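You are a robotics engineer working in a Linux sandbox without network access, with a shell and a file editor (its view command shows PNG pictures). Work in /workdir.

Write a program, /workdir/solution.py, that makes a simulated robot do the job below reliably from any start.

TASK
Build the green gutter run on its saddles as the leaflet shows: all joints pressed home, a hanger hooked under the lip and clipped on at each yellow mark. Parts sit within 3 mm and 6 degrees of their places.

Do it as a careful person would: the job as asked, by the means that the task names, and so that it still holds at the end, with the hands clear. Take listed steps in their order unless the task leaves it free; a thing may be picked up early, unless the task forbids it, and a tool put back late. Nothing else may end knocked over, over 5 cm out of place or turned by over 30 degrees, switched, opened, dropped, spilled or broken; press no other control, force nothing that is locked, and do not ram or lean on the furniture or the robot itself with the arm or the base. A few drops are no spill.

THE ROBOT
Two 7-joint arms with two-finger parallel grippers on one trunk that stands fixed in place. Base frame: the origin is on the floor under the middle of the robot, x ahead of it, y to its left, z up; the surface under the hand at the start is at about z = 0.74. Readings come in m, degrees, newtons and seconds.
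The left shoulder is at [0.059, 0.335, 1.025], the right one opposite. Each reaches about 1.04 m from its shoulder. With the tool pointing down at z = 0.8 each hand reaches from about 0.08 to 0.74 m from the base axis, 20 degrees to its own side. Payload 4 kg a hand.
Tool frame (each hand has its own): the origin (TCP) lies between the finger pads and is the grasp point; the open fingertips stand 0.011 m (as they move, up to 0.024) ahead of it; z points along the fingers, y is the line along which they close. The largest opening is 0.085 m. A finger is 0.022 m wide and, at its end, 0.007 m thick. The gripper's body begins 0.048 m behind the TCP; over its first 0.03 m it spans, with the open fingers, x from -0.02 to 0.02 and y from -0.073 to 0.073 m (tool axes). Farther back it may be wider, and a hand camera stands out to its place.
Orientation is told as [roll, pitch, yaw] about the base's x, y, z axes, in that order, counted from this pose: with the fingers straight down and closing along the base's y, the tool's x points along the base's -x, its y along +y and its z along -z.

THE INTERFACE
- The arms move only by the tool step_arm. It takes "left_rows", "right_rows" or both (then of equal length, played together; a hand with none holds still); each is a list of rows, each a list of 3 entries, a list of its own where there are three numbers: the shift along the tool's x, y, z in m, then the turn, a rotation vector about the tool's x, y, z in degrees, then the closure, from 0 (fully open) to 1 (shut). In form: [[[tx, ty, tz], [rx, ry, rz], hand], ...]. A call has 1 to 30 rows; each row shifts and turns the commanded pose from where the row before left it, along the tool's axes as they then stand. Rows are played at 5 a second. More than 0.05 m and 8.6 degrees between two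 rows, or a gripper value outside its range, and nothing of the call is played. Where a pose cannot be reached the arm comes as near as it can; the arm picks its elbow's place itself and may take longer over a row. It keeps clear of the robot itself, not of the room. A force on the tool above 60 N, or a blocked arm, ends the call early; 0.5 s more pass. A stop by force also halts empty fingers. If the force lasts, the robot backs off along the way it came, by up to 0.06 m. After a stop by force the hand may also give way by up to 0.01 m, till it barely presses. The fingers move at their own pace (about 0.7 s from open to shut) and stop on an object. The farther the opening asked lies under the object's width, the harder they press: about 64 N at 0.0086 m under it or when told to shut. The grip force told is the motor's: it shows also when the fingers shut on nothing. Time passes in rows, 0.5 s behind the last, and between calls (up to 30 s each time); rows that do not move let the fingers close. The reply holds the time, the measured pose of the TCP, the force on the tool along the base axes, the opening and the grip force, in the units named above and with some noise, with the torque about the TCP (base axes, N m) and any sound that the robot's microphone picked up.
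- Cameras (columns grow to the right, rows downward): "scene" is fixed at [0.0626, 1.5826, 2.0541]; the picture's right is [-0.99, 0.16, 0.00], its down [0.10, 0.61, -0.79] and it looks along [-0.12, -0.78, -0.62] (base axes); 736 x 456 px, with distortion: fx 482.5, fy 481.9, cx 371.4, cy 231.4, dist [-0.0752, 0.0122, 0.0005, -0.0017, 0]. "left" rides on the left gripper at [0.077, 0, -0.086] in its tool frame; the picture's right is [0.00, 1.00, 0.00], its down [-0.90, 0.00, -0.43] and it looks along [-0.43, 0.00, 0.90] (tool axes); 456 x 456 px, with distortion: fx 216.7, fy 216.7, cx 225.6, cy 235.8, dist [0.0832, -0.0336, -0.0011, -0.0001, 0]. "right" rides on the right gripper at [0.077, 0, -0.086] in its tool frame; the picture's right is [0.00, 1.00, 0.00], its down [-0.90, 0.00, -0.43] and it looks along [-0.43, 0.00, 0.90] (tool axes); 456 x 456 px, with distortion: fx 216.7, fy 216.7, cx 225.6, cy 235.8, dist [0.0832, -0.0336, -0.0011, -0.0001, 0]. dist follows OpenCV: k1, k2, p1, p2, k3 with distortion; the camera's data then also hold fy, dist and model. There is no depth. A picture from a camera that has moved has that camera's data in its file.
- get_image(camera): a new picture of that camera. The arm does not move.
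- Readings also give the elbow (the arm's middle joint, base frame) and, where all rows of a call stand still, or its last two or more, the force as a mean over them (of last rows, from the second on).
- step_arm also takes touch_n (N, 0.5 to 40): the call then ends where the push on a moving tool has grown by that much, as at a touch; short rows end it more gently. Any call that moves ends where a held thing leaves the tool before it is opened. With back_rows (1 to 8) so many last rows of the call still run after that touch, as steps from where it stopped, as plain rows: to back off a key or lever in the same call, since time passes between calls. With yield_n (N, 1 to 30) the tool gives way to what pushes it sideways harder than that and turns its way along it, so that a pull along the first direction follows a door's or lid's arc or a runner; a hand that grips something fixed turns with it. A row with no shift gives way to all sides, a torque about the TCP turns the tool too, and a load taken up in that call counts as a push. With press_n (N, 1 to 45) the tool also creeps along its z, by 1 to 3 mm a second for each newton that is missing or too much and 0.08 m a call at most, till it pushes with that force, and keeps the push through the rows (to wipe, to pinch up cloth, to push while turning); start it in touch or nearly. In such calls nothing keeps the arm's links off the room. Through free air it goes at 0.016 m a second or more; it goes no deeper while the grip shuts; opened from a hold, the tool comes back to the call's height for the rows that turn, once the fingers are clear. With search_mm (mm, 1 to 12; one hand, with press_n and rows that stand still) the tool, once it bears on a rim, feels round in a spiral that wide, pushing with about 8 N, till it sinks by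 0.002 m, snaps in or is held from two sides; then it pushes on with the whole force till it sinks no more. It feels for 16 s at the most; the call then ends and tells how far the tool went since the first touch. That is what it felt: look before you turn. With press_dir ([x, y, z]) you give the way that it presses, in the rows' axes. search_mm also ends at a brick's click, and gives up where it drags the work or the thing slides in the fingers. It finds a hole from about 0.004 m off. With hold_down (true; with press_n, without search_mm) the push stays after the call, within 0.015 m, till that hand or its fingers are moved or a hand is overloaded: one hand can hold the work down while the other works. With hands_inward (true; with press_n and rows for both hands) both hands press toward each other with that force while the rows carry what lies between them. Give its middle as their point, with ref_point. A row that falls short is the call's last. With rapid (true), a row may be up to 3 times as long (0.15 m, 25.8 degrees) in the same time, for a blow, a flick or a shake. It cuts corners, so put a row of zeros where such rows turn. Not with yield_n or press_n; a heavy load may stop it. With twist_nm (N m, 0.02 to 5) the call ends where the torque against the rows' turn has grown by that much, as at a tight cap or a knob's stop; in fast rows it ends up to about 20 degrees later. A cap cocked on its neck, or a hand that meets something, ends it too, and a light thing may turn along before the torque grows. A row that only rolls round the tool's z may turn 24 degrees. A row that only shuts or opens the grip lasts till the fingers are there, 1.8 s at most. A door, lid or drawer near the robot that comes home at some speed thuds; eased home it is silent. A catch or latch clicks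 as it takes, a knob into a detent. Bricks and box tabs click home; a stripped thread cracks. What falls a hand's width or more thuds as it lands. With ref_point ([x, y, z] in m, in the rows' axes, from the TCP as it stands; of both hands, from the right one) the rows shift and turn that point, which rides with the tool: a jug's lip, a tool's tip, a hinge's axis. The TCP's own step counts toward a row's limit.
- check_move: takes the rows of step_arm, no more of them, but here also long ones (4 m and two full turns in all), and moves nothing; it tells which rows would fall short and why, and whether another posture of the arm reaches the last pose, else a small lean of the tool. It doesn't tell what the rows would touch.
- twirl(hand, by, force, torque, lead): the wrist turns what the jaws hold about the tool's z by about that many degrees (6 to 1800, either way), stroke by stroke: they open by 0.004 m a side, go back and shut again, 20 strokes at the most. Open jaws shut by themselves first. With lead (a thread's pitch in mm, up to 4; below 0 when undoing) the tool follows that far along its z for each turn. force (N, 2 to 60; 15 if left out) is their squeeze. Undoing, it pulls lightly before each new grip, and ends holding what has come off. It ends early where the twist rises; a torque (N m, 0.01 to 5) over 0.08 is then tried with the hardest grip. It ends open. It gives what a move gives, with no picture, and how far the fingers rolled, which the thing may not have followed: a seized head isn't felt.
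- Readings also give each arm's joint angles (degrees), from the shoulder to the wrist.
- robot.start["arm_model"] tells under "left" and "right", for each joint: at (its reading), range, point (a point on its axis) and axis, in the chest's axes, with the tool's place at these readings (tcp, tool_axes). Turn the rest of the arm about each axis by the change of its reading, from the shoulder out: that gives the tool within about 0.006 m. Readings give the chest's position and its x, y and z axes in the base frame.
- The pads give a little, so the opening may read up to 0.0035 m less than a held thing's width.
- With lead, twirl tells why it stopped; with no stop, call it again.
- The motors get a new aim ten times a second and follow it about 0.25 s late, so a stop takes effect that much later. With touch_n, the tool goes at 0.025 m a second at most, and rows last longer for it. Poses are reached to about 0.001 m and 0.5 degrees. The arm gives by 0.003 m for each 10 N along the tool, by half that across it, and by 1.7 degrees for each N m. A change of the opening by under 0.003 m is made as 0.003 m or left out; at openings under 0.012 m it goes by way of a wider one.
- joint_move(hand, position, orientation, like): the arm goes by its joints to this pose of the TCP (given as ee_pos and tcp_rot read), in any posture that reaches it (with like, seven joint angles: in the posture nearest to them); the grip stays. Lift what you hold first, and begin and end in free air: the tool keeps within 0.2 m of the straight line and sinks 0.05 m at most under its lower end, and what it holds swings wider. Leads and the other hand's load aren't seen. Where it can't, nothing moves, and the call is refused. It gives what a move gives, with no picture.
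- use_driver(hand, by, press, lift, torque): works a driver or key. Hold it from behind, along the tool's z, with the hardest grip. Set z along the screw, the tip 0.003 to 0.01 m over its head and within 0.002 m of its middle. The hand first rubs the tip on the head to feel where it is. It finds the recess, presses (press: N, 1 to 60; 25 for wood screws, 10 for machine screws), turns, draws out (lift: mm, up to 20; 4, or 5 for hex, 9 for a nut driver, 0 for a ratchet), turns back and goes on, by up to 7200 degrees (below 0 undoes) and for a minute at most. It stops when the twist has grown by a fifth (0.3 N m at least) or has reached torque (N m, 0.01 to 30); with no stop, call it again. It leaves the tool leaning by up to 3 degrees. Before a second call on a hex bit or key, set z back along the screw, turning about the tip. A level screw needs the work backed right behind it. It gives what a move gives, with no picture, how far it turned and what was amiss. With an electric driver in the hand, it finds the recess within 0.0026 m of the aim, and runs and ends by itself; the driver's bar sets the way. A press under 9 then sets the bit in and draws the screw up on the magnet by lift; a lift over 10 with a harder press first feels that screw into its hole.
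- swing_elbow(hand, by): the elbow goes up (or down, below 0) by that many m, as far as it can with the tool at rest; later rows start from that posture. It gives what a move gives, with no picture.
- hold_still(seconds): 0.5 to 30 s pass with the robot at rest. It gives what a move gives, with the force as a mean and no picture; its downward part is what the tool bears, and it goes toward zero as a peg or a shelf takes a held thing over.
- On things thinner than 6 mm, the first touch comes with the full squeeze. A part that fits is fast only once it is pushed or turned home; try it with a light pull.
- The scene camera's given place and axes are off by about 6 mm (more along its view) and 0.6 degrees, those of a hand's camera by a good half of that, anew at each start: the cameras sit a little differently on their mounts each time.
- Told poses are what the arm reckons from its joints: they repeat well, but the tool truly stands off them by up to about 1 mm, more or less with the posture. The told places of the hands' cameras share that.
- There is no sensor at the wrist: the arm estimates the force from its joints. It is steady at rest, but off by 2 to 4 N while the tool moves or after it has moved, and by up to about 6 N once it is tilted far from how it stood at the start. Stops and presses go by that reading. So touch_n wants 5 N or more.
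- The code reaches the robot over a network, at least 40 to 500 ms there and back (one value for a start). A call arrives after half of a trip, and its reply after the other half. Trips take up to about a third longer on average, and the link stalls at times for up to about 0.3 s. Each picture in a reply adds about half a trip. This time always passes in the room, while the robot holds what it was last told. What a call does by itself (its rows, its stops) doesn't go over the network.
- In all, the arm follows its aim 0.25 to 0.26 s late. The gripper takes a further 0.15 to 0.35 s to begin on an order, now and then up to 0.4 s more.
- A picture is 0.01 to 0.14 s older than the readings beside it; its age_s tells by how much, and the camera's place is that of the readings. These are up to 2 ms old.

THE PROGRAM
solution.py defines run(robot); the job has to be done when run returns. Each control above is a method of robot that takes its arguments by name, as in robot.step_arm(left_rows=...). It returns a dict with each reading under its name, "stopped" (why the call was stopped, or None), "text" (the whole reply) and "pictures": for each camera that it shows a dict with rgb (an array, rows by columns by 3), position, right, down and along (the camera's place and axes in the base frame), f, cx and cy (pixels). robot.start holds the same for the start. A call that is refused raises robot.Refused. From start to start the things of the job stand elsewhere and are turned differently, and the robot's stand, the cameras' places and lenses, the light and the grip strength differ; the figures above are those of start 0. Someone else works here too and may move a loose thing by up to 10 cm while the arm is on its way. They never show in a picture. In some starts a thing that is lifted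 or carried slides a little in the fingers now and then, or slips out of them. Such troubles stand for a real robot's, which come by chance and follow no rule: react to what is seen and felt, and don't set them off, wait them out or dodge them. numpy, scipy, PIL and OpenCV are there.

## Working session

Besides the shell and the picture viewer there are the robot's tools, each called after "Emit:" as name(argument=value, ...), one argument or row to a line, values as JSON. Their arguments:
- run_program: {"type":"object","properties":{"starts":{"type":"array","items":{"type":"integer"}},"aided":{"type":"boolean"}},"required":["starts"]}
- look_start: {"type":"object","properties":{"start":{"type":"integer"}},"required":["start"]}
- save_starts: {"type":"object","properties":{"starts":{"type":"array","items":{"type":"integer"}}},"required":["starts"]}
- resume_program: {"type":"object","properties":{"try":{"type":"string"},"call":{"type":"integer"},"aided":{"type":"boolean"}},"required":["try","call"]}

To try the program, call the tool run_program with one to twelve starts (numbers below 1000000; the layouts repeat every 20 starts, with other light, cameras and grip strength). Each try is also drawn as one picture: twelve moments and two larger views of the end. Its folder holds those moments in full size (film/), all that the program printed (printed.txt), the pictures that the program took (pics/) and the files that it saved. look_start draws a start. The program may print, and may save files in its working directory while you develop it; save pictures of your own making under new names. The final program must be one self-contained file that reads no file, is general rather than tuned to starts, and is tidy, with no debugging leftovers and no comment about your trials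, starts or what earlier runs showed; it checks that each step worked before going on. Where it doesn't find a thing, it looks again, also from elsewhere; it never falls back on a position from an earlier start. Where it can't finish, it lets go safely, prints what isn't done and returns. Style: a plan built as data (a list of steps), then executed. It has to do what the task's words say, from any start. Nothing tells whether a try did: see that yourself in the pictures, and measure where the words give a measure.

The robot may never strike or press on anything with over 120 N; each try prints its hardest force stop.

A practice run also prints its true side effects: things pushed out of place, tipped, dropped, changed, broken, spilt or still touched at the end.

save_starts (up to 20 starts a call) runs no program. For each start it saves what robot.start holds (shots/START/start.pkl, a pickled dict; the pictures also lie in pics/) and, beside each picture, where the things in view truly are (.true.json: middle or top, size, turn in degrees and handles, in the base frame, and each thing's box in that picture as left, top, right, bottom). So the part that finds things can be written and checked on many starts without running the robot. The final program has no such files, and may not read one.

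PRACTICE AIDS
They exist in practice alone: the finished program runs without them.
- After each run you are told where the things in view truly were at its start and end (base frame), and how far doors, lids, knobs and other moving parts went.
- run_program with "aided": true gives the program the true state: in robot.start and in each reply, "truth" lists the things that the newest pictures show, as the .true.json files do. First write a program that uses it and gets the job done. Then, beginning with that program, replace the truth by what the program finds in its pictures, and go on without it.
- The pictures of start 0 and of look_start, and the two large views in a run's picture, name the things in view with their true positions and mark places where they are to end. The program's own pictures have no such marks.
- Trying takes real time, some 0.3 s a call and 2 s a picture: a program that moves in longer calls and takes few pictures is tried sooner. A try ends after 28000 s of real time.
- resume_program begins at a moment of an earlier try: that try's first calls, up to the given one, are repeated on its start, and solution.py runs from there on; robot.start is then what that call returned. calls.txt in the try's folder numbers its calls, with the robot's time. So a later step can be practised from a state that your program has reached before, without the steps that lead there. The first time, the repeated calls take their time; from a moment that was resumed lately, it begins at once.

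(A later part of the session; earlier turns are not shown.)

Emit:
run_program(
  starts=[340,341,343,344,345,346,347,348],
  aided=true,
)

```text
start 340: the program ran to its end; ended at 140 s after 50 calls; force stops 0; side effects: none; picture: runs/089_start340/film.png
truly, at the start (base frame, m): long green gutter middle [0.52, 0.1, 0.833], turned -90.0 degrees; hidden hanger middle [0.357, 0.09, 0.773], turned -90.0 degrees; hidden hanger middle [0.332, 0.026, 0.773], turned -89.0 degrees; hidden hanger middle [0.357, -0.06, 0.773], turned -90.0 degrees; wire leaf strainer middle [0.341, 0.386, 0.789], turned -112.0 degrees; green slip joiner middle [0.357, -0.156, 0.799], turned 0.0 degrees; short green gutter middle [0.357, -0.33, 0.797], turned 0.0 degrees; green left-hand end cap middle [0.522, 0.368, 0.8], turned -180.0 degrees; green right-hand end cap middle [0.522, -0.365, 0.8], turned 0.0 degrees; drop outlet middle [0.301, 0.18, 0.768], turned 64.0 degrees; gutter kit board middle [0.45, 0.0, 0.768], turned -90.0 degrees
truly, at the end (base frame, m): long green gutter middle [0.52, 0.1, 0.833], turned -90.0 degrees; hidden hanger middle [0.357, 0.09, 0.773], turned -90.0 degrees; hidden hanger middle [0.332, 0.026, 0.773], turned -89.0 degrees; hidden hanger middle [0.357, -0.06, 0.773], turned -90.0 degrees; wire leaf strainer middle [0.547, -0.014, 0.818], turned 175.0 degrees; green slip joiner middle [0.357, -0.156, 0.799], turned 0.0 degrees; short green gutter middle [0.357, -0.33, 0.797], turned 0.0 degrees; green left-hand end cap middle [0.522, 0.368, 0.8], turned -180.0 degrees; green right-hand end cap middle [0.522, -0.365, 0.8], turned 0.0 degrees; drop outlet middle [0.301, 0.18, 0.768], turned 64.0 degrees; gutter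 kit board middle [0.45, 0.0, 0.768], turned -90.0 degrees; clip middle [0.395, 0.027, 0.774], turned to -6.0 degrees (shut -6.0, open 25.0); gutter leaflet middle [0.819, 0.168, 0.873], turned -105.0 degrees; folded crew t-shirt middle [0.649, -0.614, 0.769], turned -89.0 degrees; folded crew t-shirt middle [0.666, -0.609, 0.749], turned -91.0 degrees
truly, parts that move: clip turns from -6 (shut) to 25 (open) degrees: -6 at the start, -6 to -6 on the way, -6 at the end; clip turns from -6 (shut) to 25 (open) degrees: -6 at the start, -6 to -6 on the way, -6 at the end; clip turns from -6 (shut) to 25 (open) degrees: -6 at the start, -6 to -6 on the way, -6 at the end; clip turns from -6 (shut) to 25 (open) degrees: -6 at the start, -6 to -6 on the way, -6 at the end

start 341: the program ran to its end; ended at 155 s after 50 calls; force stops 0; side effects: none; picture: runs/089_start341/film.png
truly, at the start (base frame, m): long green gutter middle [0.57, 0.2, 0.833], turned -90.0 degrees; hidden hanger middle [0.373, 0.203, 0.773], turned -107.0 degrees; hidden hanger middle [0.407, 0.115, 0.773], turned -90.0 degrees; hidden hanger middle [0.388, 0.031, 0.773], turned -112.0 degrees; wire leaf strainer middle [0.41, 0.39, 0.789], turned 90.0 degrees; green slip joiner middle [0.407, -0.056, 0.799], turned 0.0 degrees; short green gutter middle [0.407, -0.23, 0.797], turned 0.0 degrees; green left-hand end cap middle [0.572, 0.468, 0.8], turned -180.0 degrees; green right-hand end cap middle [0.572, -0.265, 0.8], turned 0.0 degrees; drop outlet middle [0.416, 0.312, 0.768], turned 71.0 degrees; clip middle [0.434, 0.185, 0.774], turned to -6.0 degrees (shut -6.0, open 25.0); gutter kit board middle [0.5, 0.1, 0.768], turned -90.0 degrees
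truly, at the end (base frame, m): long green gutter middle [0.57, 0.2, 0.833], turned -90.0 degrees; hidden hanger middle [0.373, 0.203, 0.773], turned -107.0 degrees; hidden hanger middle [0.407, 0.115, 0.773], turned -90.0 degrees; hidden hanger middle [0.388, 0.031, 0.773], turned -112.0 degrees; wire leaf strainer middle [0.591, 0.143, 0.828], turned 93.0 degrees; green slip joiner middle [0.407, -0.056, 0.799], turned 0.0 degrees; short green gutter middle [0.407, -0.23, 0.797], turned 0.0 degrees; green left-hand end cap middle [0.572, 0.468, 0.8], turned -180.0 degrees; green right-hand end cap middle [0.572, -0.265, 0.8], turned 0.0 degrees; drop outlet middle [0.416, 0.312, 0.768], turned 71.0 degrees; gutter kit board middle [0.5, 0.1, 0.768], turned -90.0 degrees; clip middle [0.434, 0.185, 0.774], turned to -6.0 degrees (shut -6.0, open 25.0); clip middle [0.447, 0.008, 0.774], turned to -6.0 degrees (shut -6.0, open 25.0); gutter leaflet middle [0.848, 0.221, 0.873], turned -78.0 degrees; folded crew t-shirt middle [0.699, -0.514, 0.769], turned -89.0 degrees; folded crew t-shirt middle [0.716, -0.509, 0.749], turned -91.0 degrees
truly, parts that move: clip turns from -6 (shut) to 25 (open) degrees: -6 at the start, -6 to -6 on the way, -6 at the end; clip turns from -6 (shut) to 25 (open) degrees: -6 at the start, -6 to -6 on the way, -6 at the end; clip turns from -6 (shut) to 25 (open) degrees: -6 at the start, -6 to -6 on the way, -6 at the end; clip turns from -6 (shut) to 25 (open) degrees: -6 at the start, -6 to -6 on the way, -6 at the end

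start 343: the program ran to its end; ended at 143 s after 49 calls; force stops 0; side effects: none; picture: runs/089_start343/film.png
truly, at the start (base frame, m): long green gutter middle [0.62, 0.05, 0.833], turned -90.0 degrees; hidden hanger middle [0.457, 0.04, 0.773], turned -90.0 degrees; hidden hanger middle [0.457, -0.035, 0.773], turned -90.0 degrees; hidden hanger middle [0.457, -0.11, 0.773], turned -90.0 degrees; wire leaf strainer middle [0.598, 0.399, 0.789], turned 30.0 degrees; green slip joiner middle [0.457, -0.206, 0.799], turned 0.0 degrees; short green gutter middle [0.457, -0.38, 0.797], turned 0.0 degrees; green left-hand end cap middle [0.622, 0.318, 0.8], turned -180.0 degrees; green right-hand end cap middle [0.622, -0.415, 0.8], turned 0.0 degrees; drop outlet middle [0.506, 0.128, 0.768], turned 105.0 degrees; gutter kit board middle [0.55, -0.05, 0.768], turned -90.0 degrees
truly, at the end (base frame, m): long green gutter middle [0.62, 0.05, 0.833], turned -90.0 degrees; hidden hanger middle [0.457, 0.04, 0.773], turned -90.0 degrees; hidden hanger middle [0.457, -0.035, 0.773], turned -90.0 degrees; hidden hanger middle [0.457, -0.11, 0.773], turned -90.0 degrees; wire leaf strainer middle [0.422, 0.205, 0.789], turned -157.0 degrees; green slip joiner middle [0.457, -0.206, 0.799], turned 0.0 degrees; short green gutter middle [0.457, -0.38, 0.797], turned 0.0 degrees; green left-hand end cap middle [0.622, 0.318, 0.8], turned -180.0 degrees; green right-hand end cap middle [0.622, -0.415, 0.8], turned 0.0 degrees; drop outlet middle [0.506, 0.128, 0.768], turned 105.0 degrees; clip middle [0.52, -0.11, 0.774], turned to -6.0 degrees (shut -6.0, open 25.0); gutter kit board middle [0.55, -0.05, 0.768], turned -90.0 degrees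; clip middle [0.52, -0.035, 0.774], turned to -6.0 degrees (shut -6.0, open 25.0); orange crew t-shirt middle [0.883, -0.352, 0.784], its own corners (two of the hem, then the upper outer ends) [[0.977, -0.344, 0.743], [0.873, -0.371, 0.742], [0.964, -0.223, 0.752], [0.952, -0.412, 0.741]], the middle of its top edge [0.773, -0.32, 0.744], 12% lying open
truly, parts that move: clip turns from -6 (shut) to 25 (open) degrees: -6 at the start, -6 to -6 on the way, -6 at the end; clip turns from -6 (shut) to 25 (open) degrees: -6 at the start, -6 to -6 on the way, -6 at the end; clip turns from -6 (shut) to 25 (open) degrees: -6 at the start, -6 to -6 on the way, -6 at the end

start 344: the program ran to its end; ended at 135 s after 49 calls; force stops 0; side effects: none; picture: runs/089_start344/film.png
truly, at the start (base frame, m): long green gutter middle [0.621, 0.1, 0.833], turned -90.0 degrees; hidden hanger middle [0.457, 0.09, 0.773], turned -90.0 degrees; hidden hanger middle [0.457, 0.015, 0.773], turned -90.0 degrees; hidden hanger middle [0.457, -0.06, 0.773], turned -90.0 degrees; wire leaf strainer middle [0.628, 0.438, 0.789], turned 115.0 degrees; green slip joiner middle [0.457, -0.156, 0.799], turned 0.0 degrees; short green gutter middle [0.457, -0.33, 0.797], turned 0.0 degrees; green left-hand end cap middle [0.622, 0.367, 0.8], turned -180.0 degrees; green right-hand end cap middle [0.622, -0.365, 0.8], turned 0.0 degrees; drop outlet middle [0.481, 0.173, 0.768], turned 11.0 degrees; gutter kit board middle [0.55, 0.0, 0.768], turned -90.0 degrees
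truly, at the end (base frame, m): long green gutter middle [0.621, 0.1, 0.833], turned -90.0 degrees; hidden hanger middle [0.457, 0.09, 0.773], turned -90.0 degrees; hidden hanger middle [0.457, 0.015, 0.773], turned -90.0 degrees; hidden hanger middle [0.457, -0.06, 0.773], turned -90.0 degrees; wire leaf strainer middle [0.641, 0.162, 0.828], turned 151.0 degrees; green slip joiner middle [0.457, -0.156, 0.799], turned 0.0 degrees; short green gutter middle [0.457, -0.33, 0.797], turned 0.0 degrees; green left-hand end cap middle [0.622, 0.367, 0.8], turned -180.0 degrees; green right-hand end cap middle [0.622, -0.365, 0.8], turned 0.0 degrees; drop outlet middle [0.481, 0.173, 0.768], turned 11.0 degrees; gutter kit board middle [0.55, 0.0, 0.768], turned -90.0 degrees; clip middle [0.52, -0.06, 0.774], turned to -6.0 degrees (shut -6.0, open 25.0); gutter leaflet middle [0.949, 0.145, 0.873], turned -107.0 degrees; orange crew t-shirt middle [0.883, -0.303, 0.784], its own corners (two of the hem, then the upper outer ends) [[0.977, -0.295, 0.743], [0.873, -0.322, 0.742], [0.964, -0.174, 0.752], [0.952, -0.362, 0.741]], the middle of its top edge [0.773, -0.271, 0.744], 12% lying open
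truly, parts that move: clip turns from -6 (shut) to 25 (open) degrees: -6 at the start, -6 to -6 on the way, -6 at the end; clip turns from -6 (shut) to 25 (open) degrees: -6 at the start, -6 to -6 on the way, -6 at the end; clip turns from -6 (shut) to 25 (open) degrees: -6 at the start, -6 to -6 on the way, -6 at the end; clip turns from -6 (shut) to 25 (open) degrees: -6 at the start, -6 to -6 on the way, -6 at the end

start 345: the program ran to its end; ended at 140 s after 49 calls; force stops 0; side effects: none; picture: runs/089_start345/film.png
truly, at the start (base frame, m): long green gutter middle [0.62, 0.15, 0.833], turned -90.0 degrees; hidden hanger middle [0.475, 0.124, 0.773], turned -95.0 degrees; hidden hanger middle [0.457, 0.065, 0.773], turned -90.0 degrees; hidden hanger middle [0.457, -0.01, 0.773], turned -90.0 degrees; wire leaf strainer middle [0.48, 0.457, 0.789], turned 102.0 degrees; green slip joiner middle [0.457, -0.106, 0.799], turned 0.0 degrees; short green gutter middle [0.457, -0.28, 0.797], turned 0.0 degrees; green left-hand end cap middle [0.622, 0.418, 0.8], turned -180.0 degrees; green right-hand end cap middle [0.622, -0.315, 0.8], turned 0.0 degrees; drop outlet middle [0.461, 0.305, 0.768], turned -46.0 degrees; gutter kit board middle [0.55, 0.05, 0.768], turned -90.0 degrees
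truly, at the end (base frame, m): long green gutter middle [0.62, 0.15, 0.833], turned -90.0 degrees; hidden hanger middle [0.475, 0.124, 0.773], turned -95.0 degrees; hidden hanger middle [0.457, 0.065, 0.773], turned -90.0 degrees; hidden hanger middle [0.457, -0.01, 0.773], turned -90.0 degrees; wire leaf strainer middle [0.639, 0.087, 0.828], turned 107.0 degrees; green slip joiner middle [0.457, -0.106, 0.799], turned 0.0 degrees; short green gutter middle [0.457, -0.28, 0.797], turned 0.0 degrees; green left-hand end cap middle [0.622, 0.418, 0.8], turned -180.0 degrees; green right-hand end cap middle [0.622, -0.315, 0.8], turned 0.0 degrees; drop outlet middle [0.461, 0.305, 0.768], turned -46.0 degrees; gutter kit board middle [0.55, 0.05, 0.768], turned -90.0 degrees; clip middle [0.52, -0.01, 0.774], turned to -6.0 degrees (shut -6.0, open 25.0); gutter leaflet middle [0.978, 0.191, 0.873], turned -97.0 degrees; folded crew t-shirt middle [0.749, -0.564, 0.769], turned -89.0 degrees
truly, parts that move: clip turns from -6 (shut) to 25 (open) degrees: -6 at the start, -6 to -6 on the way, -6 at the end; clip turns from -6 (shut) to 25 (open) degrees: -6 at the start, -6 to -6 on the way, -6 at the end; clip turns from -6 (shut) to 25 (open) degrees: -6 at the start, -6 to -6 on the way, -6 at the end; clip turns from -6 (shut) to 25 (open) degrees: -6 at the start, -6 to -6 on the way, -6 at the end

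start 346: the program crashed; ended at 130 s after 40 calls; force stops 0; side effects: run strainer is still touched; picture: runs/089_start346/film.png
truly, at the start (base frame, m): long green gutter middle [0.57, 0.1, 0.833], turned -90.0 degrees; hidden hanger middle [0.423, 0.09, 0.773], turned -131.0 degrees; hidden hanger middle [0.407, 0.015, 0.773], turned -90.0 degrees; hidden hanger middle [0.407, -0.06, 0.773], turned -90.0 degrees; wire leaf strainer middle [0.334, 0.194, 0.789], turned 83.0 degrees; green slip joiner middle [0.407, -0.156, 0.799], turned 0.0 degrees; short green gutter middle [0.407, -0.33, 0.797], turned 0.0 degrees; green left-hand end cap middle [0.572, 0.368, 0.8], turned -180.0 degrees; green right-hand end cap middle [0.572, -0.365, 0.8], turned 0.0 degrees; drop outlet middle [0.466, 0.181, 0.768], turned 90.0 degrees; clip middle [0.471, 0.048, 0.774], turned to -6.0 degrees (shut -6.0, open 25.0); gutter kit board middle [0.5, 0.0, 0.768], turned -90.0 degrees
truly, at the end (base frame, m): long green gutter middle [0.57, 0.1, 0.833], turned -90.0 degrees; hidden hanger middle [0.423, 0.09, 0.773], turned -131.0 degrees; hidden hanger middle [0.407, 0.015, 0.773], turned -90.0 degrees; hidden hanger middle [0.407, -0.06, 0.773], turned -90.0 degrees; wire leaf strainer middle [0.406, 0.35, 1.008], turned 62.0 degrees; green slip joiner middle [0.407, -0.156, 0.799], turned 0.0 degrees; short green gutter middle [0.407, -0.33, 0.797], turned 0.0 degrees; green left-hand end cap middle [0.572, 0.368, 0.8], turned -180.0 degrees; green right-hand end cap middle [0.572, -0.365, 0.8], turned 0.0 degrees; drop outlet middle [0.466, 0.181, 0.768], turned 90.0 degrees; clip middle [0.47, -0.06, 0.774], turned to -6.0 degrees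 (shut -6.0, open 25.0); gutter kit board middle [0.5, 0.0, 0.768], turned -90.0 degrees; orange crew t-shirt middle [0.833, -0.302, 0.784], its own corners (two of the hem, then the upper outer ends) [[0.927, -0.294, 0.743], [0.823, -0.321, 0.742], [0.914, -0.173, 0.752], [0.902, -0.362, 0.741]], the middle of its top edge [0.723, -0.27, 0.744], 12% lying open
truly, parts that move: clip turns from -6 (shut) to 25 (open) degrees: -6 at the start, -6 to -6 on the way, -6 at the end; clip turns from -6 (shut) to 25 (open) degrees: -6 at the start, -6 to -6 on the way, -6 at the end; clip turns from -6 (shut) to 25 (open) degrees: -6 at the start, -6 to -6 on the way, -6 at the end; clip turns from -6 (shut) to 25 (open) degrees: -6 at the start, -6 to -6 on the way, -6 at the end
Traceback (most recent call last):
  File "solution.py", line 2134, in run
    job.travel(arm,job.tool_for(arm,place)); job.let_go(arm,80); job.withdraw(arm,90); s.lose()
    ~~~~~~~~~~^^^^^^^^^^^^^^^^^^^^^^^^^^^^^
  File "solution.py", line 1112, in travel
    raise Trouble(f"the {arm.side} hand does not reach its place")
<run_path>.Trouble: the left hand does not reach its place

start 347: the program ran to its end; ended at 133 s after 48 calls; force stops 0; side effects: none; picture: runs/089_start347/film.png
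truly, at the start (base frame, m): long green gutter middle [0.52, 0.25, 0.833], turned -90.0 degrees; hidden hanger middle [0.357, 0.24, 0.773], turned -90.0 degrees; hidden hanger middle [0.357, 0.165, 0.773], turned -90.0 degrees; hidden hanger middle [0.357, 0.09, 0.773], turned -90.0 degrees; wire leaf strainer middle [0.346, 0.547, 0.789], turned 92.0 degrees; green slip joiner middle [0.357, -0.006, 0.799], turned 0.0 degrees; short green gutter middle [0.357, -0.18, 0.797], turned 0.0 degrees; green left-hand end cap middle [0.522, 0.518, 0.8], turned -180.0 degrees; green right-hand end cap middle [0.522, -0.215, 0.8], turned 0.0 degrees; drop outlet middle [0.354, 0.314, 0.768], turned 157.0 degrees; clip middle [0.42, 0.24, 0.774], turned to -6.0 degrees (shut -6.0, open 25.0); clip middle [0.42, 0.09, 0.774], turned to -6.0 degrees (shut -6.0, open 25.0); clip middle [0.42, 0.165, 0.774], turned to -6.0 degrees (shut -6.0, open 25.0); gutter kit board middle [0.45, 0.15, 0.768], turned -90.0 degrees
truly, at the end (base frame, m): long green gutter middle [0.521, 0.25, 0.833], turned -89.0 degrees; hidden hanger middle [0.357, 0.24, 0.773], turned -90.0 degrees; hidden hanger middle [0.357, 0.165, 0.773], turned -90.0 degrees; hidden hanger middle [0.357, 0.09, 0.773], turned -90.0 degrees; wire leaf strainer middle [0.412, 0.458, 0.78], turned 37.0 degrees; green slip joiner middle [0.357, -0.006, 0.799], turned 0.0 degrees; short green gutter middle [0.357, -0.18, 0.797], turned 0.0 degrees; green left-hand end cap middle [0.522, 0.518, 0.8], turned -180.0 degrees; green right-hand end cap middle [0.522, -0.215, 0.8], turned 0.0 degrees; drop outlet middle [0.354, 0.314, 0.768], turned 157.0 degrees; clip middle [0.42, 0.09, 0.774], turned to -6.0 degrees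 (shut -6.0, open 25.0); gutter kit board middle [0.45, 0.15, 0.768], turned -90.0 degrees; clip middle [0.42, 0.165, 0.774], turned to -6.0 degrees (shut -6.0, open 25.0); orange crew t-shirt middle [0.783, -0.152, 0.784], its own corners (two of the hem, then the upper outer ends) [[0.877, -0.144, 0.743], [0.773, -0.171, 0.742], [0.864, -0.023, 0.752], [0.852, -0.212, 0.741]], the middle of its top edge [0.673, -0.12, 0.744], 12% lying open
truly, parts that move: clip turns from -6 (shut) to 25 (open) degrees: -6 at the start, -6 to -6 on the way, -6 at the end; clip turns from -6 (shut) to 25 (open) degrees: -6 at the start, -6 to -6 on the way, -6 at the end; clip turns from -6 (shut) to 25 (open) degrees: -6 at the start, -6 to -6 on the way, -6 at the end

start 348: the program ran to its end; ended at 142 s after 49 calls; force stops 0; side effects: none; picture: runs/089_start348/film.png
truly, at the start (base frame, m): long green gutter middle [0.62, 0.05, 0.833], turned -90.0 degrees; hidden hanger middle [0.457, 0.04, 0.773], turned -90.0 degrees; hidden hanger middle [0.457, -0.035, 0.773], turned -90.0 degrees; hidden hanger middle [0.457, -0.11, 0.773], turned -90.0 degrees; wire leaf strainer middle [0.407, 0.221, 0.789], turned 11.0 degrees; green slip joiner middle [0.457, -0.206, 0.799], turned 0.0 degrees; short green gutter middle [0.457, -0.38, 0.797], turned 0.0 degrees; green left-hand end cap middle [0.622, 0.318, 0.8], turned -180.0 degrees; green right-hand end cap middle [0.622, -0.415, 0.8], turned 0.0 degrees; drop outlet middle [0.414, 0.117, 0.768], turned -32.0 degrees; gutter kit board middle [0.55, -0.05, 0.768], turned -90.0 degrees
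truly, at the end (base frame, m): long green gutter middle [0.62, 0.05, 0.833], turned -90.0 degrees; hidden hanger middle [0.457, 0.04, 0.773], turned -90.0 degrees; hidden hanger middle [0.457, -0.035, 0.773], turned -90.0 degrees; hidden hanger middle [0.457, -0.11, 0.773], turned -90.0 degrees; wire leaf strainer middle [0.511, 0.321, 0.78], turned 147.0 degrees; green slip joiner middle [0.457, -0.206, 0.799], turned 0.0 degrees; short green gutter middle [0.457, -0.38, 0.797], turned 0.0 degrees; green left-hand end cap middle [0.658, 0.317, 0.8], turned -179.0 degrees; green right-hand end cap middle [0.622, -0.415, 0.8], turned 0.0 degrees; drop outlet middle [0.414, 0.117, 0.768], turned -32.0 degrees; clip middle [0.52, -0.11, 0.774], turned to -6.0 degrees (shut -6.0, open 25.0); gutter kit board middle [0.55, -0.05, 0.768], turned -90.0 degrees; clip middle [0.52, -0.035, 0.774], turned to -6.0 degrees (shut -6.0, open 25.0); orange crew t-shirt middle [0.883, -0.352, 0.784], its own corners (two of the hem, then the upper outer ends) [[0.977, -0.344, 0.743], [0.873, -0.371, 0.742], [0.964, -0.223, 0.752], [0.952, -0.412, 0.741]], the middle of its top edge [0.773, -0.32, 0.744], 12% lying open
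truly, parts that move: clip turns from -6 (shut) to 25 (open) degrees: -6 at the start, -6 to -6 on the way, -6 at the end; clip turns from -6 (shut) to 25 (open) degrees: -6 at the start, -6 to -6 on the way, -6 at the end; clip turns from -6 (shut) to 25 (open) degrees: -6 at the start, -6 to -6 on the way, -6 at the end
```

```bash
cd /workdir && ls && wc -l src/*.py && ls runs | tail -20 && cp -r src dev/src_088
```

```text
__pycache__
build.sh
dev
pics
runs
shots
solution.py
src
start0
tab.py
tab.txt
tab2.py
    89 src/a_base.py
   160 src/b_shapes.py
   141 src/c_camera.py
   235 src/d_fit.py
    90 src/e_search.py
   213 src/f_robot.py
   104 src/g_parts.py
   280 src/h_bench.py
   269 src/i_hands.py
   453 src/j_steps.py
  2034 total
087_start317
087_start318
087_start319
087_start320
087_start321
087_start333
088_start322
088_start323
088_start324
088_start325
088_start326
088_start333
089_start340
089_start341
089_start343
089_start344
089_start345
089_start346
089_start347
089_start348
```

```bash
cd /workdir && cat src/a_base.py src/b_shapes.py src/c_camera.py
```

```text
"""Builds the green gutter run on its saddles.

Lengths are in mm, angles in degrees and forces in N. A pose is a 4 x 4 matrix. The gutter's
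parts share one frame: x across the run toward the back wall, y along it, z up from its floor.
"""
from contextlib import suppress
from dataclasses import dataclass
from functools import cache
from typing import Callable

import cv2
import numpy as np
from scipy.linalg import eigh
from scipy.ndimage import label
from scipy.optimize import least_squares, minimize
from scipy.spatial import cKDTree
from scipy.spatial.transform import Rotation as Rot


class Trouble(Exception):
    """Something did not go as planned."""


# ---------------------------------------------------------------- geometry

def vec(*values):
    return np.array(values, float)


def unit(v):
    return v / np.maximum(np.linalg.norm(v, axis=-1, keepdims=True), 1e-9)


def pose(place=(0, 0, 0), rotation=np.eye(3)):
    T = np.eye(4)
    T[:3, :3], T[:3, 3] = rotation, place
    return T


def at(x=0.0, y=0.0, z=0.0):
    return pose((x, y, z))


def turn(axis, degrees):
    return pose(rotation=Rot.from_euler(axis, degrees, degrees=True).as_matrix())


def screw(six):
    """The pose of a shift and a rotation vector (radians)."""
    return pose(six[:3], Rot.from_rotvec(six[3:]).as_matrix())


def unscrew(T):
    return np.r_[T[:3, 3], Rot.from_matrix(T[:3, :3]).as_rotvec()]


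def inv(T):
    return np.linalg.inv(T)


def apply(T, points):
    return np.asarray(points, float) @ T[:3, :3].T + T[:3, 3]


def apart(A, B):
    """Distance and angle between two poses."""
    six = unscrew(inv(A) @ B)
    return np.linalg.norm(six[:3]), np.degrees(np.linalg.norm(six[3:]))


def down(yaw):
    """The tool with its fingers down. Its camera is on the +x side at 180, on the +y side at 270."""
    return turn("z", yaw) @ turn("y", 180)


def stance(T):
    """A tool pose as place, lean and yaw: straight lines in these keep the wrist away from its stop."""
    lean = unit(np.cross((0, 0, -1), T[:3, 2])) * np.arccos(np.clip(-T[2, 2], -1, 1))
    side = Rot.from_rotvec(-lean).apply(T[:3, 1])
    return np.r_[T[:3, 3], np.degrees(lean[:2]), np.degrees(np.arctan2(-side[0], side[1])) % 360]


def lean_of(T):
    return np.degrees(np.arccos(np.clip(-T[2, 2], -1, 1)))


def from_stance(s):
    return screw(np.r_[s[:3], np.radians(s[3:5]), 0]) @ down(s[5])


# ---------------------------------------------------------------- shapes

WOOD, GREEN, GREY, METAL, WIRE, WHITE, BLACK, YELLOW, HAND, ELSE = range(10)


def skin(rows, front, back=None):
    """The flat four-sided faces between rows of points, with the stuff seen from either side."""
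    r = np.asarray(rows, float)
    faces = np.stack([r[:-1, :-1], r[:-1, 1:], r[1:, 1:], r[1:, :-1]], axis=2).reshape(-1, 4, 3)
    return faces, np.tile([front, front if back is None else back], (len(faces), 1))


def section(outline, y):
    return [(x, y, z) for x, z in outline]


def sheet(outline, y0, y1, front, back=None):
    return skin([section(outline, y0), section(outline, y1)], front, back)


def block(outline, y0, y1, stuff):
    """A solid with this outline in x and z."""
    ring = [*outline, outline[0]]
    hub = [np.mean(outline, axis=0)] * len(ring)
    return skin([section(hub, y0), section(ring, y0), section(ring, y1), section(hub, y1)], stuff)


def box(x0, x1, y0, y1, z0, z1, stuff):
    return block([(x0, z0), (x1, z0), (x1, z1), (x0, z1)], y0, y1, stuff)


def lathe(outline, stuff, sides=24):
    """A round thing with this outline in radius and z."""
    a = np.linspace(0, 2 * np.pi, sides + 1)
    return skin([np.c_[r * np.cos(a), r * np.sin(a), np.full(sides + 1, z)] for r, z in outline], stuff)


def moved(T, piece):
    return apply(T, piece[0]), piece[1]


class Shape:
    """Faces, with points along their edges (for pictures) and all over them (for clearances)."""

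    def __init__(self, *pieces, spacing=4.0, is_round=False, rings=()):
        self.is_round, self.rings = is_round, rings  # rings: radius and height of a cage's wires
        self.faces, self.stuff = (np.concatenate(column) for column in zip(*pieces))
        self.normals = unit(np.cross(self.faces[:, 2] - self.faces[:, 0], self.faces[:, 3] - self.faces[:, 1]))
        edges, cloud, owner = {}, [], []
        for k, face in enumerate(self.faces):
            for side in range(4):
                ends = np.round(face[[side, (side + 1) % 4]], 2) + 0.0
                edges.setdefault(frozenset(map(tuple, ends)), []).append((k, side))
            sides = np.linalg.norm(face - np.roll(face, -1, axis=0), axis=1)
            u, v = (g.reshape(-1, 1) for g in np.meshgrid(
                *(np.linspace(0, 1, int(max(sides[i], sides[i + 2]) / spacing) + 2) for i in (0, 1))))
            cloud.append((face[0] * (1 - u) + face[1] * u) * (1 - v) + (face[3] * (1 - u) + face[2] * u) * v)
            owner += [k] * len(u)
        cloud = np.concatenate(cloud)
        _, kept = np.unique(np.round(cloud / (0.6 * spacing)), axis=0, return_index=True)
        self.cloud, self.cloud_face = cloud[kept], np.array(owner)[kept]
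        marks = []
        for ends, users in edges.items():
            (k, side), (other, _) = users[0], users[-1]
            flush = len(users) > 1 and abs(self.normals[k] @ self.normals[other]) > 0.9999
            if len(ends) == 2 and not (flush and set(self.stuff[k]) == set(self.stuff[other])):
                n = int(np.ceil(np.linalg.norm(np.subtract(*ends)) / spacing))
                marks += [(k, side, (i + 0.5) / n) for i in range(n)]
        k, side, share = np.array(marks).T
        a, b = (self.faces[k.astype(int), (side.astype(int) + i) % 4] for i in (0, 1))
        self.edge, self.tangent = a + share[:, None] * (b - a), unit(b - a)
        self.middle = (self.cloud.min(axis=0) + self.cloud.max(axis=0)) / 2

    def gap(self, A, B):
        """How far the shape's farthest point moves from one pose to the other. A round shape's spin doesn't count."""
        points = self.cloud[::7] * (0, 0, 1) if self.is_round else self.cloud[::7]
        return np.linalg.norm(apply(A, points) - apply(B, points), axis=1).max()


GUTTER = [(64.5, 89.5), (62.5, 83), (62.5, 0.5), (-19, 0), (-20, 12), (-30.5, 16.5), (-35.5, 23.5), (-40.5, 35),
          (-45.5, 51), (-49.5, 60), (-55, 65.5), (-61.5, 68.5), (-63, 80.5), (-54, 87), (-53, 80.5)]
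SLEEVE = [(66, 89.5), (66, -3.5), (-23, -3.5), (-23, 10), (-35, 15), (-52, 60), (-65.5, 65.5), (-65, 87.5)]
FLARE = [(67.2, 90), (67.2, -4.2), (-24.3, -4.2), (-24.3, 9), (-36, 14.7), (-54, 59), (-67, 65), (-67, 89.8)]
STRAP = [(-57.2, 22.1), (-62.3, 15.4), (-58.3, 5.4), (0.9, -0.6), (13.4, 27.9), (24.8, 26.3), (39, 21.7), (45.7, 1.9),
         (52.9, 1.3), (58.1, 4.3), (58.9, 29.6), (62.7, 29.9), (61.7, 19), (63.7, 15.2)]
TUBE = [(21, 0), (22.8, 0), (23.9, 31), (29.3, 31), (29.3, 33), (22.5, 33), (21, 0)]
CAGE = [(0, 0), (18.1, 0.5), (20.1, 18), (26.5, 22.6), (27.3, 55.7), (7.3, 75.5), (0, 75.5)]
LONG, SHORT, JOINER = 160.2, 95.0, 30.1  # half their lengths
HOLE, HOLE_RADIUS = (21.7, 20.0), 24.5
BOARD_X, BOARD_Y, BOARD_TOP = (-249.5, 108.5), (-549.7, 349.3), -36.0  # in the long gutter's frame


def gutter_shape(half, hole=None):
    pieces = [sheet(GUTTER[:3], -half, half, GREEN, GREY), sheet(GUTTER[3:], -half, half, GREEN, GREY)]
    if hole is None:
        return Shape(*pieces, sheet(GUTTER[2:4], -half, half, GREEN, GREY))
    (back, _), (front, _) = GUTTER[2:4]
    a = np.linspace(0, np.pi, 17)
    xs, ys = hole[0] + HOLE_RADIUS * np.cos(a), HOLE_RADIUS * np.sin(a)
    line = [(x, 0) for x in (back, *xs, front)]
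    rims = [[(x, hole[1] + sign * y, 0) for (x, _), y in zip(line, (0, *ys, 0))] for sign in (-1, 1)]
    return Shape(*pieces, skin([section(line, -half), rims[0]], GREEN, GREY),
                 skin([rims[1], section(line, half)], GREEN, GREY))


def joiner_shape():
    return Shape(skin([section(FLARE, -JOINER), section(SLEEVE, -25.3), section(SLEEVE, 25.3), section(FLARE, JOINER)], GREEN))


def cap_shape(inward):
    """Its plate lies at y = 0."""
    ring = [*SLEEVE, SLEEVE[0]]
    return Shape(skin([section([(0, 70)] * len(ring), 0), section(ring, 0)], GREEN),
                 skin([section(SLEEVE, 0), section(SLEEVE, 9.7 * inward), section(FLARE, 14 * inward)], GREEN))


def hanger_shape():
    bolt = lathe([(0, -2.75), (3.4, -2.75), (3.4, 2.75), (1.9, 2.75), (1.9, 85), (0, 85)], BLACK, 8)
    return Shape(sheet(STRAP, -11.2, 11.2, METAL), moved(at(-28.7, 0, 35.7) @ turn("y", 107.4), bolt), spacing=3)


def outlet_shape():
    return Shape(lathe(TUBE, WHITE), is_round=True)


def strainer_shape():
    return Shape(lathe(CAGE, WIRE), is_round=True, rings=[(26.3, 56), (20, 19.5)])


def board_shape():
    """The board with its saddles and the caps' slots, in the frame of a long gutter that lies in its place."""
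    pieces = [box(*BOARD_X, *BOARD_Y, BOARD_TOP - 12, BOARD_TOP, WOOD)]
    for y in (105, -105, -253, -317):
        pieces += [box(-33, 77, y - 15, y + 15, BOARD_TOP, 0, WOOD), box(-33, -23.5, y - 15, y + 15, 0, 9, WOOD),
                   box(67.5, 77, y - 15, y + 15, 0, 9, WOOD)]
    for y in (280.5, 255.5, -452.5, -477.5):
        pieces.append(box(-27, 73, y - 4, y + 4, BOARD_TOP, -20, WOOD))
    return Shape(*pieces)


def fingertip(width):
    """How far the fingertips stand ahead of the TCP."""
    return np.sqrt(57 ** 2 - (width / 2 - 5.1) ** 2) - 32.3


@cache
def hand_shape(width):
    """The gripper at this opening, in its tool frame. Outlines are given in y and the distance behind the TCP."""
    y, h = width / 2, -fingertip(width)
    elbow = vec(56, 56) + vec(17, 19) * width / 85
    links = [([(y, h), (y + 7, h), (y + 12, h + 38), (y, h + 38)], 11),
             ([(y + 1, h + 38), (y + 13, h + 37), (y + 31, h + 48), elbow, elbow + (-4, 12), (30, 92), (y + 4, h + 50)], 14),
             ([(y + 2, h + 44), (y + 12, h + 42), (y + 15, h + 50), (19, 80), (7, 78)], 19.5)]
    pieces = [moved(turn("z", side) @ turn("x", 180), block(outline, -half, half, HAND))
              for outline, half in links for side in (90, -90)]
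    return Shape(*pieces, box(-12, 12, -22, 22, -60, -48, HAND), box(-20, 20, -33, 33, -80, -56, HAND), box(-30, 30, -37, 37, -100, -78, HAND),
                 lathe([(0, -98), (39, -98), (45, -160), (48, -310)], HAND, 12), box(-55, -30, -16, 16, -120, -82, HAND),
                 box(35, 100, -22, 22, -120, -92, HAND), spacing=5)


# ---------------------------------------------------------------- pictures

TONES = np.array([[1 / 3, 1, -0.5], [1 / 3, 0, 1], [1 / 3, -1, -0.5]], np.float32)  # light, warm, green


def sample(image, uv):
    """The image's values at these pixel positions."""
    flat = uv.reshape(-1, 2).astype(np.float32)
    grid = np.resize(flat, (len(flat) // 1000 + 1, 1000, 2))
    values = cv2.remap(image, grid, None, cv2.INTER_LINEAR, borderMode=cv2.BORDER_REPLICATE)
    return values.reshape(-1, *image.shape[2:])[:len(flat)].reshape(uv.shape[:-1] + image.shape[2:])


class Camera:
    """What has been learnt of a hand's camera: its error on the mount, and how it shows the board's wood."""

    def __init__(self):
        self.error = np.zeros(6)
        self.wood = None


class View:
    """One picture, with the things that were close to the lens when it was taken."""

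    def __init__(self, picture, camera, near=()):
        self.camera, self.near = camera, list(near)
        self.rgb = np.asarray(picture["rgb"], np.float32)
        axes = Rot.from_matrix(np.column_stack([picture[name] for name in ("right", "down", "along")]))
        self.told = pose(1000 * np.array(picture["position"]), axes.as_matrix())
        self.lens = np.array([[picture["f"], 0, picture["cx"]],
                              [0, picture.get("fy", picture["f"]), picture["cy"]], [0, 0, 1]], float)
        self.dist = np.array(picture.get("dist", np.zeros(5)), float)
        self.raw_tones = np.log(cv2.GaussianBlur(self.rgb, (0, 0), 0.6) + 6) @ TONES
        self.blue = np.log(cv2.GaussianBlur(self.rgb[..., 2], (0, 0), 0.6) + 6)  # wood is dark in it, wire light
        lines = cv2.morphologyEx(self.blue, cv2.MORPH_TOPHAT, np.ones((5, 5)))
        self.mesh = cv2.medianBlur(cv2.GaussianBlur(lines, (0, 0), 1.5), 5)  # how full of thin light lines each place is
        if camera.wood is None:
            camera.wood = self.wood_tone()

    @property
    def T(self):
        return self.told @ screw(self.camera.error)

    @property
    def tones(self):
        return self.raw_tones - self.camera.wood.astype(np.float32)

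    def wood_tone(self):
        """How the board's wood looks: the common tone nearest to what the tone of the black fingers foretells."""
        uv = np.stack(np.meshgrid(*(np.arange(0.0, size, 8) for size in self.rgb.shape[1::-1])), -1).reshape(-1, 2)
        fingers = cast(self.T[:3, 3], 100 * self.rays(uv), self.near)[0] == HAND
        tone = np.median(sample(self.raw_tones, uv[fingers]), axis=0) + (1.17, 0.51, 0.08)
        tones = self.raw_tones[self.raw_tones[..., 0] > tone[0] - 0.7]
        for reach in (0.15, 0.1, 0.1):
            like = tones[np.hypot(tones[:, 1] - tone[1], 3 * (tones[:, 2] - tone[2])) < reach]
            tone = np.median(like, axis=0) if len(like) > 500 else tone
        return tone

    def pixels(self, points):
        seen = apply(inv(self.T), points)
        x, y = np.moveaxis(seen[..., :2] / np.maximum(seen[..., 2:], 1e-3), -1, 0)
        k1, k2, p1, p2, k3 = self.dist
        r2 = np.minimum(x * x + y * y, 2.6)
        gain = 1 + r2 * (k1 + r2 * (k2 + r2 * k3))
        u = x * gain + 2 * p1 * x * y + p2 * (r2 + 2 * x * x)
        v = y * gain + 2 * p2 * x * y + p1 * (r2 + 2 * y * y)
        return np.stack([u, v], -1) * self.lens.diagonal()[:2] + self.lens[:2, 2]

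    def rays(self, uv):
        flat = cv2.undistortPointsIter(uv.reshape(-1, 1, 2).astype(float), self.lens, self.dist,
                                       None, None, (3, 20, 1e-6)).reshape(-1, 2)
        return np.c_[flat, np.ones(len(flat))] @ self.T[:3, :3].T

    def on_level(self, uv, z):
        eye, rays = self.T[:3, 3], self.rays(uv)
        return eye + rays * (z - eye[2]) / rays[:, 2:]

    def shows(self, uv, margin=0):
        return np.all((uv >= margin) & (uv <= vec(*self.rgb.shape[1::-1]) - 1 - margin), axis=-1)


def grain_map(view, grid):
    """The wood's grain as seen on a level grid of points, and where it is seen well."""
    uv = view.pixels(grid)
    tones = sample(view.tones, uv)
    smooth = cv2.GaussianBlur(tones, (0, 0), 1.2)
    steep = unit(view.T[:3, 3] - grid)[..., 2] > 0.6
    wood = view.shows(uv, 2) & steep & (np.hypot(smooth[..., 1], 2 * smooth[..., 2]) < 0.2) & (smooth[..., 0] > -0.7)
    return smooth[..., 0] - cv2.GaussianBlur(tones[..., 0], (0, 0), 3.5), wood.astype(np.uint8)


def best_shift(patch, area):
    """Where the patch lies in the area, from its middle, and a weight that tells in which directions that is sure."""
    fit = cv2.matchTemplate(area, patch, cv2.TM_CCOEFF_NORMED).astype(float)
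    i, j = np.unravel_index(fit.argmax(), fit.shape)
    if fit[i, j] < 0.7 or min(i, j) == 0 or max(i, j) == len(fit) - 1:
        return None
    q = fit[i - 1:i + 2, j - 1:j + 2]
    mixed = (q[2, 2] + q[0, 0] - q[2, 0] - q[0, 2]) / 4
    bend = -np.array([[q[2, 1] + q[0, 1] - 2 * q[1, 1], mixed], [mixed, q[1, 2] + q[1, 0] - 2 * q[1, 1]]])
    if np.linalg.eigvalsh(bend)[0] < 1e-3:
        return None
    slope = vec(q[2, 1] - q[0, 1], q[1, 2] - q[1, 0]) / 2
    return vec(i, j) - len(fit) // 2 + np.linalg.solve(bend, slope), np.linalg.cholesky(bend / np.trace(bend)).T


def calibrate(camera, views, grid, level):
    """Finds the camera's error on its mount by making the board's grain agree between views.

    Returns the height of the board's top."""
    half = 12
    for reach in (9, 3, 2):
        grid[..., 2] = level
        maps, wide = [grain_map(view, grid) for view in views], half + reach
        clear = [cv2.erode(wood, np.ones((2 * half + 9,) * 2), borderValue=0) for _, wood in maps]
        pairs = []
        for a in range(len(views)):
            for b in range(a):
                for i, j in 10 * np.argwhere((clear[a] & clear[b])[wide:-wide:10, wide:-wide:10]) + wide:
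                    found = best_shift(maps[a][0][i - half:i + half + 1, j - half:j + half + 1],
                                       maps[b][0][i - wide:i + wide + 1, j - wide:j + wide + 1])
                    if found:
                        moved = grid[i, j] + found[0] @ (grid[[1, 0], [0, 1]] - grid[0, 0])
                        pairs.append(((a, b), (views[a].pixels(grid[i, j]), views[b].pixels(moved)), found[1]))
        if len(pairs) < 40:
            raise Trouble("the board's grain is not seen well enough to calibrate a camera")
        owner, uv, weight = (np.array(column) for column in zip(*pairs))
        axes = unit(grid[[1, 0], [0, 1]] - grid[0, 0])

        def misfit(x):
            camera.error, places = x[:6], np.zeros((len(pairs), 2, 3))
            for k in np.unique(owner):
                places[owner == k] = views[k].on_level(uv[owner == k], x[6])
            gaps = (places[:, 0] - places[:, 1]) @ axes.T
            return np.r_[np.einsum("nij,nj->ni", weight, gaps).ravel(), x[:3] * 0.03, x[3:6] * 15]

        x = least_squares(misfit, np.r_[camera.error, level], loss="cauchy", f_scale=reach / 8, x_scale="jac").x
        camera.error, level = x[:6], x[6]
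    return level
```

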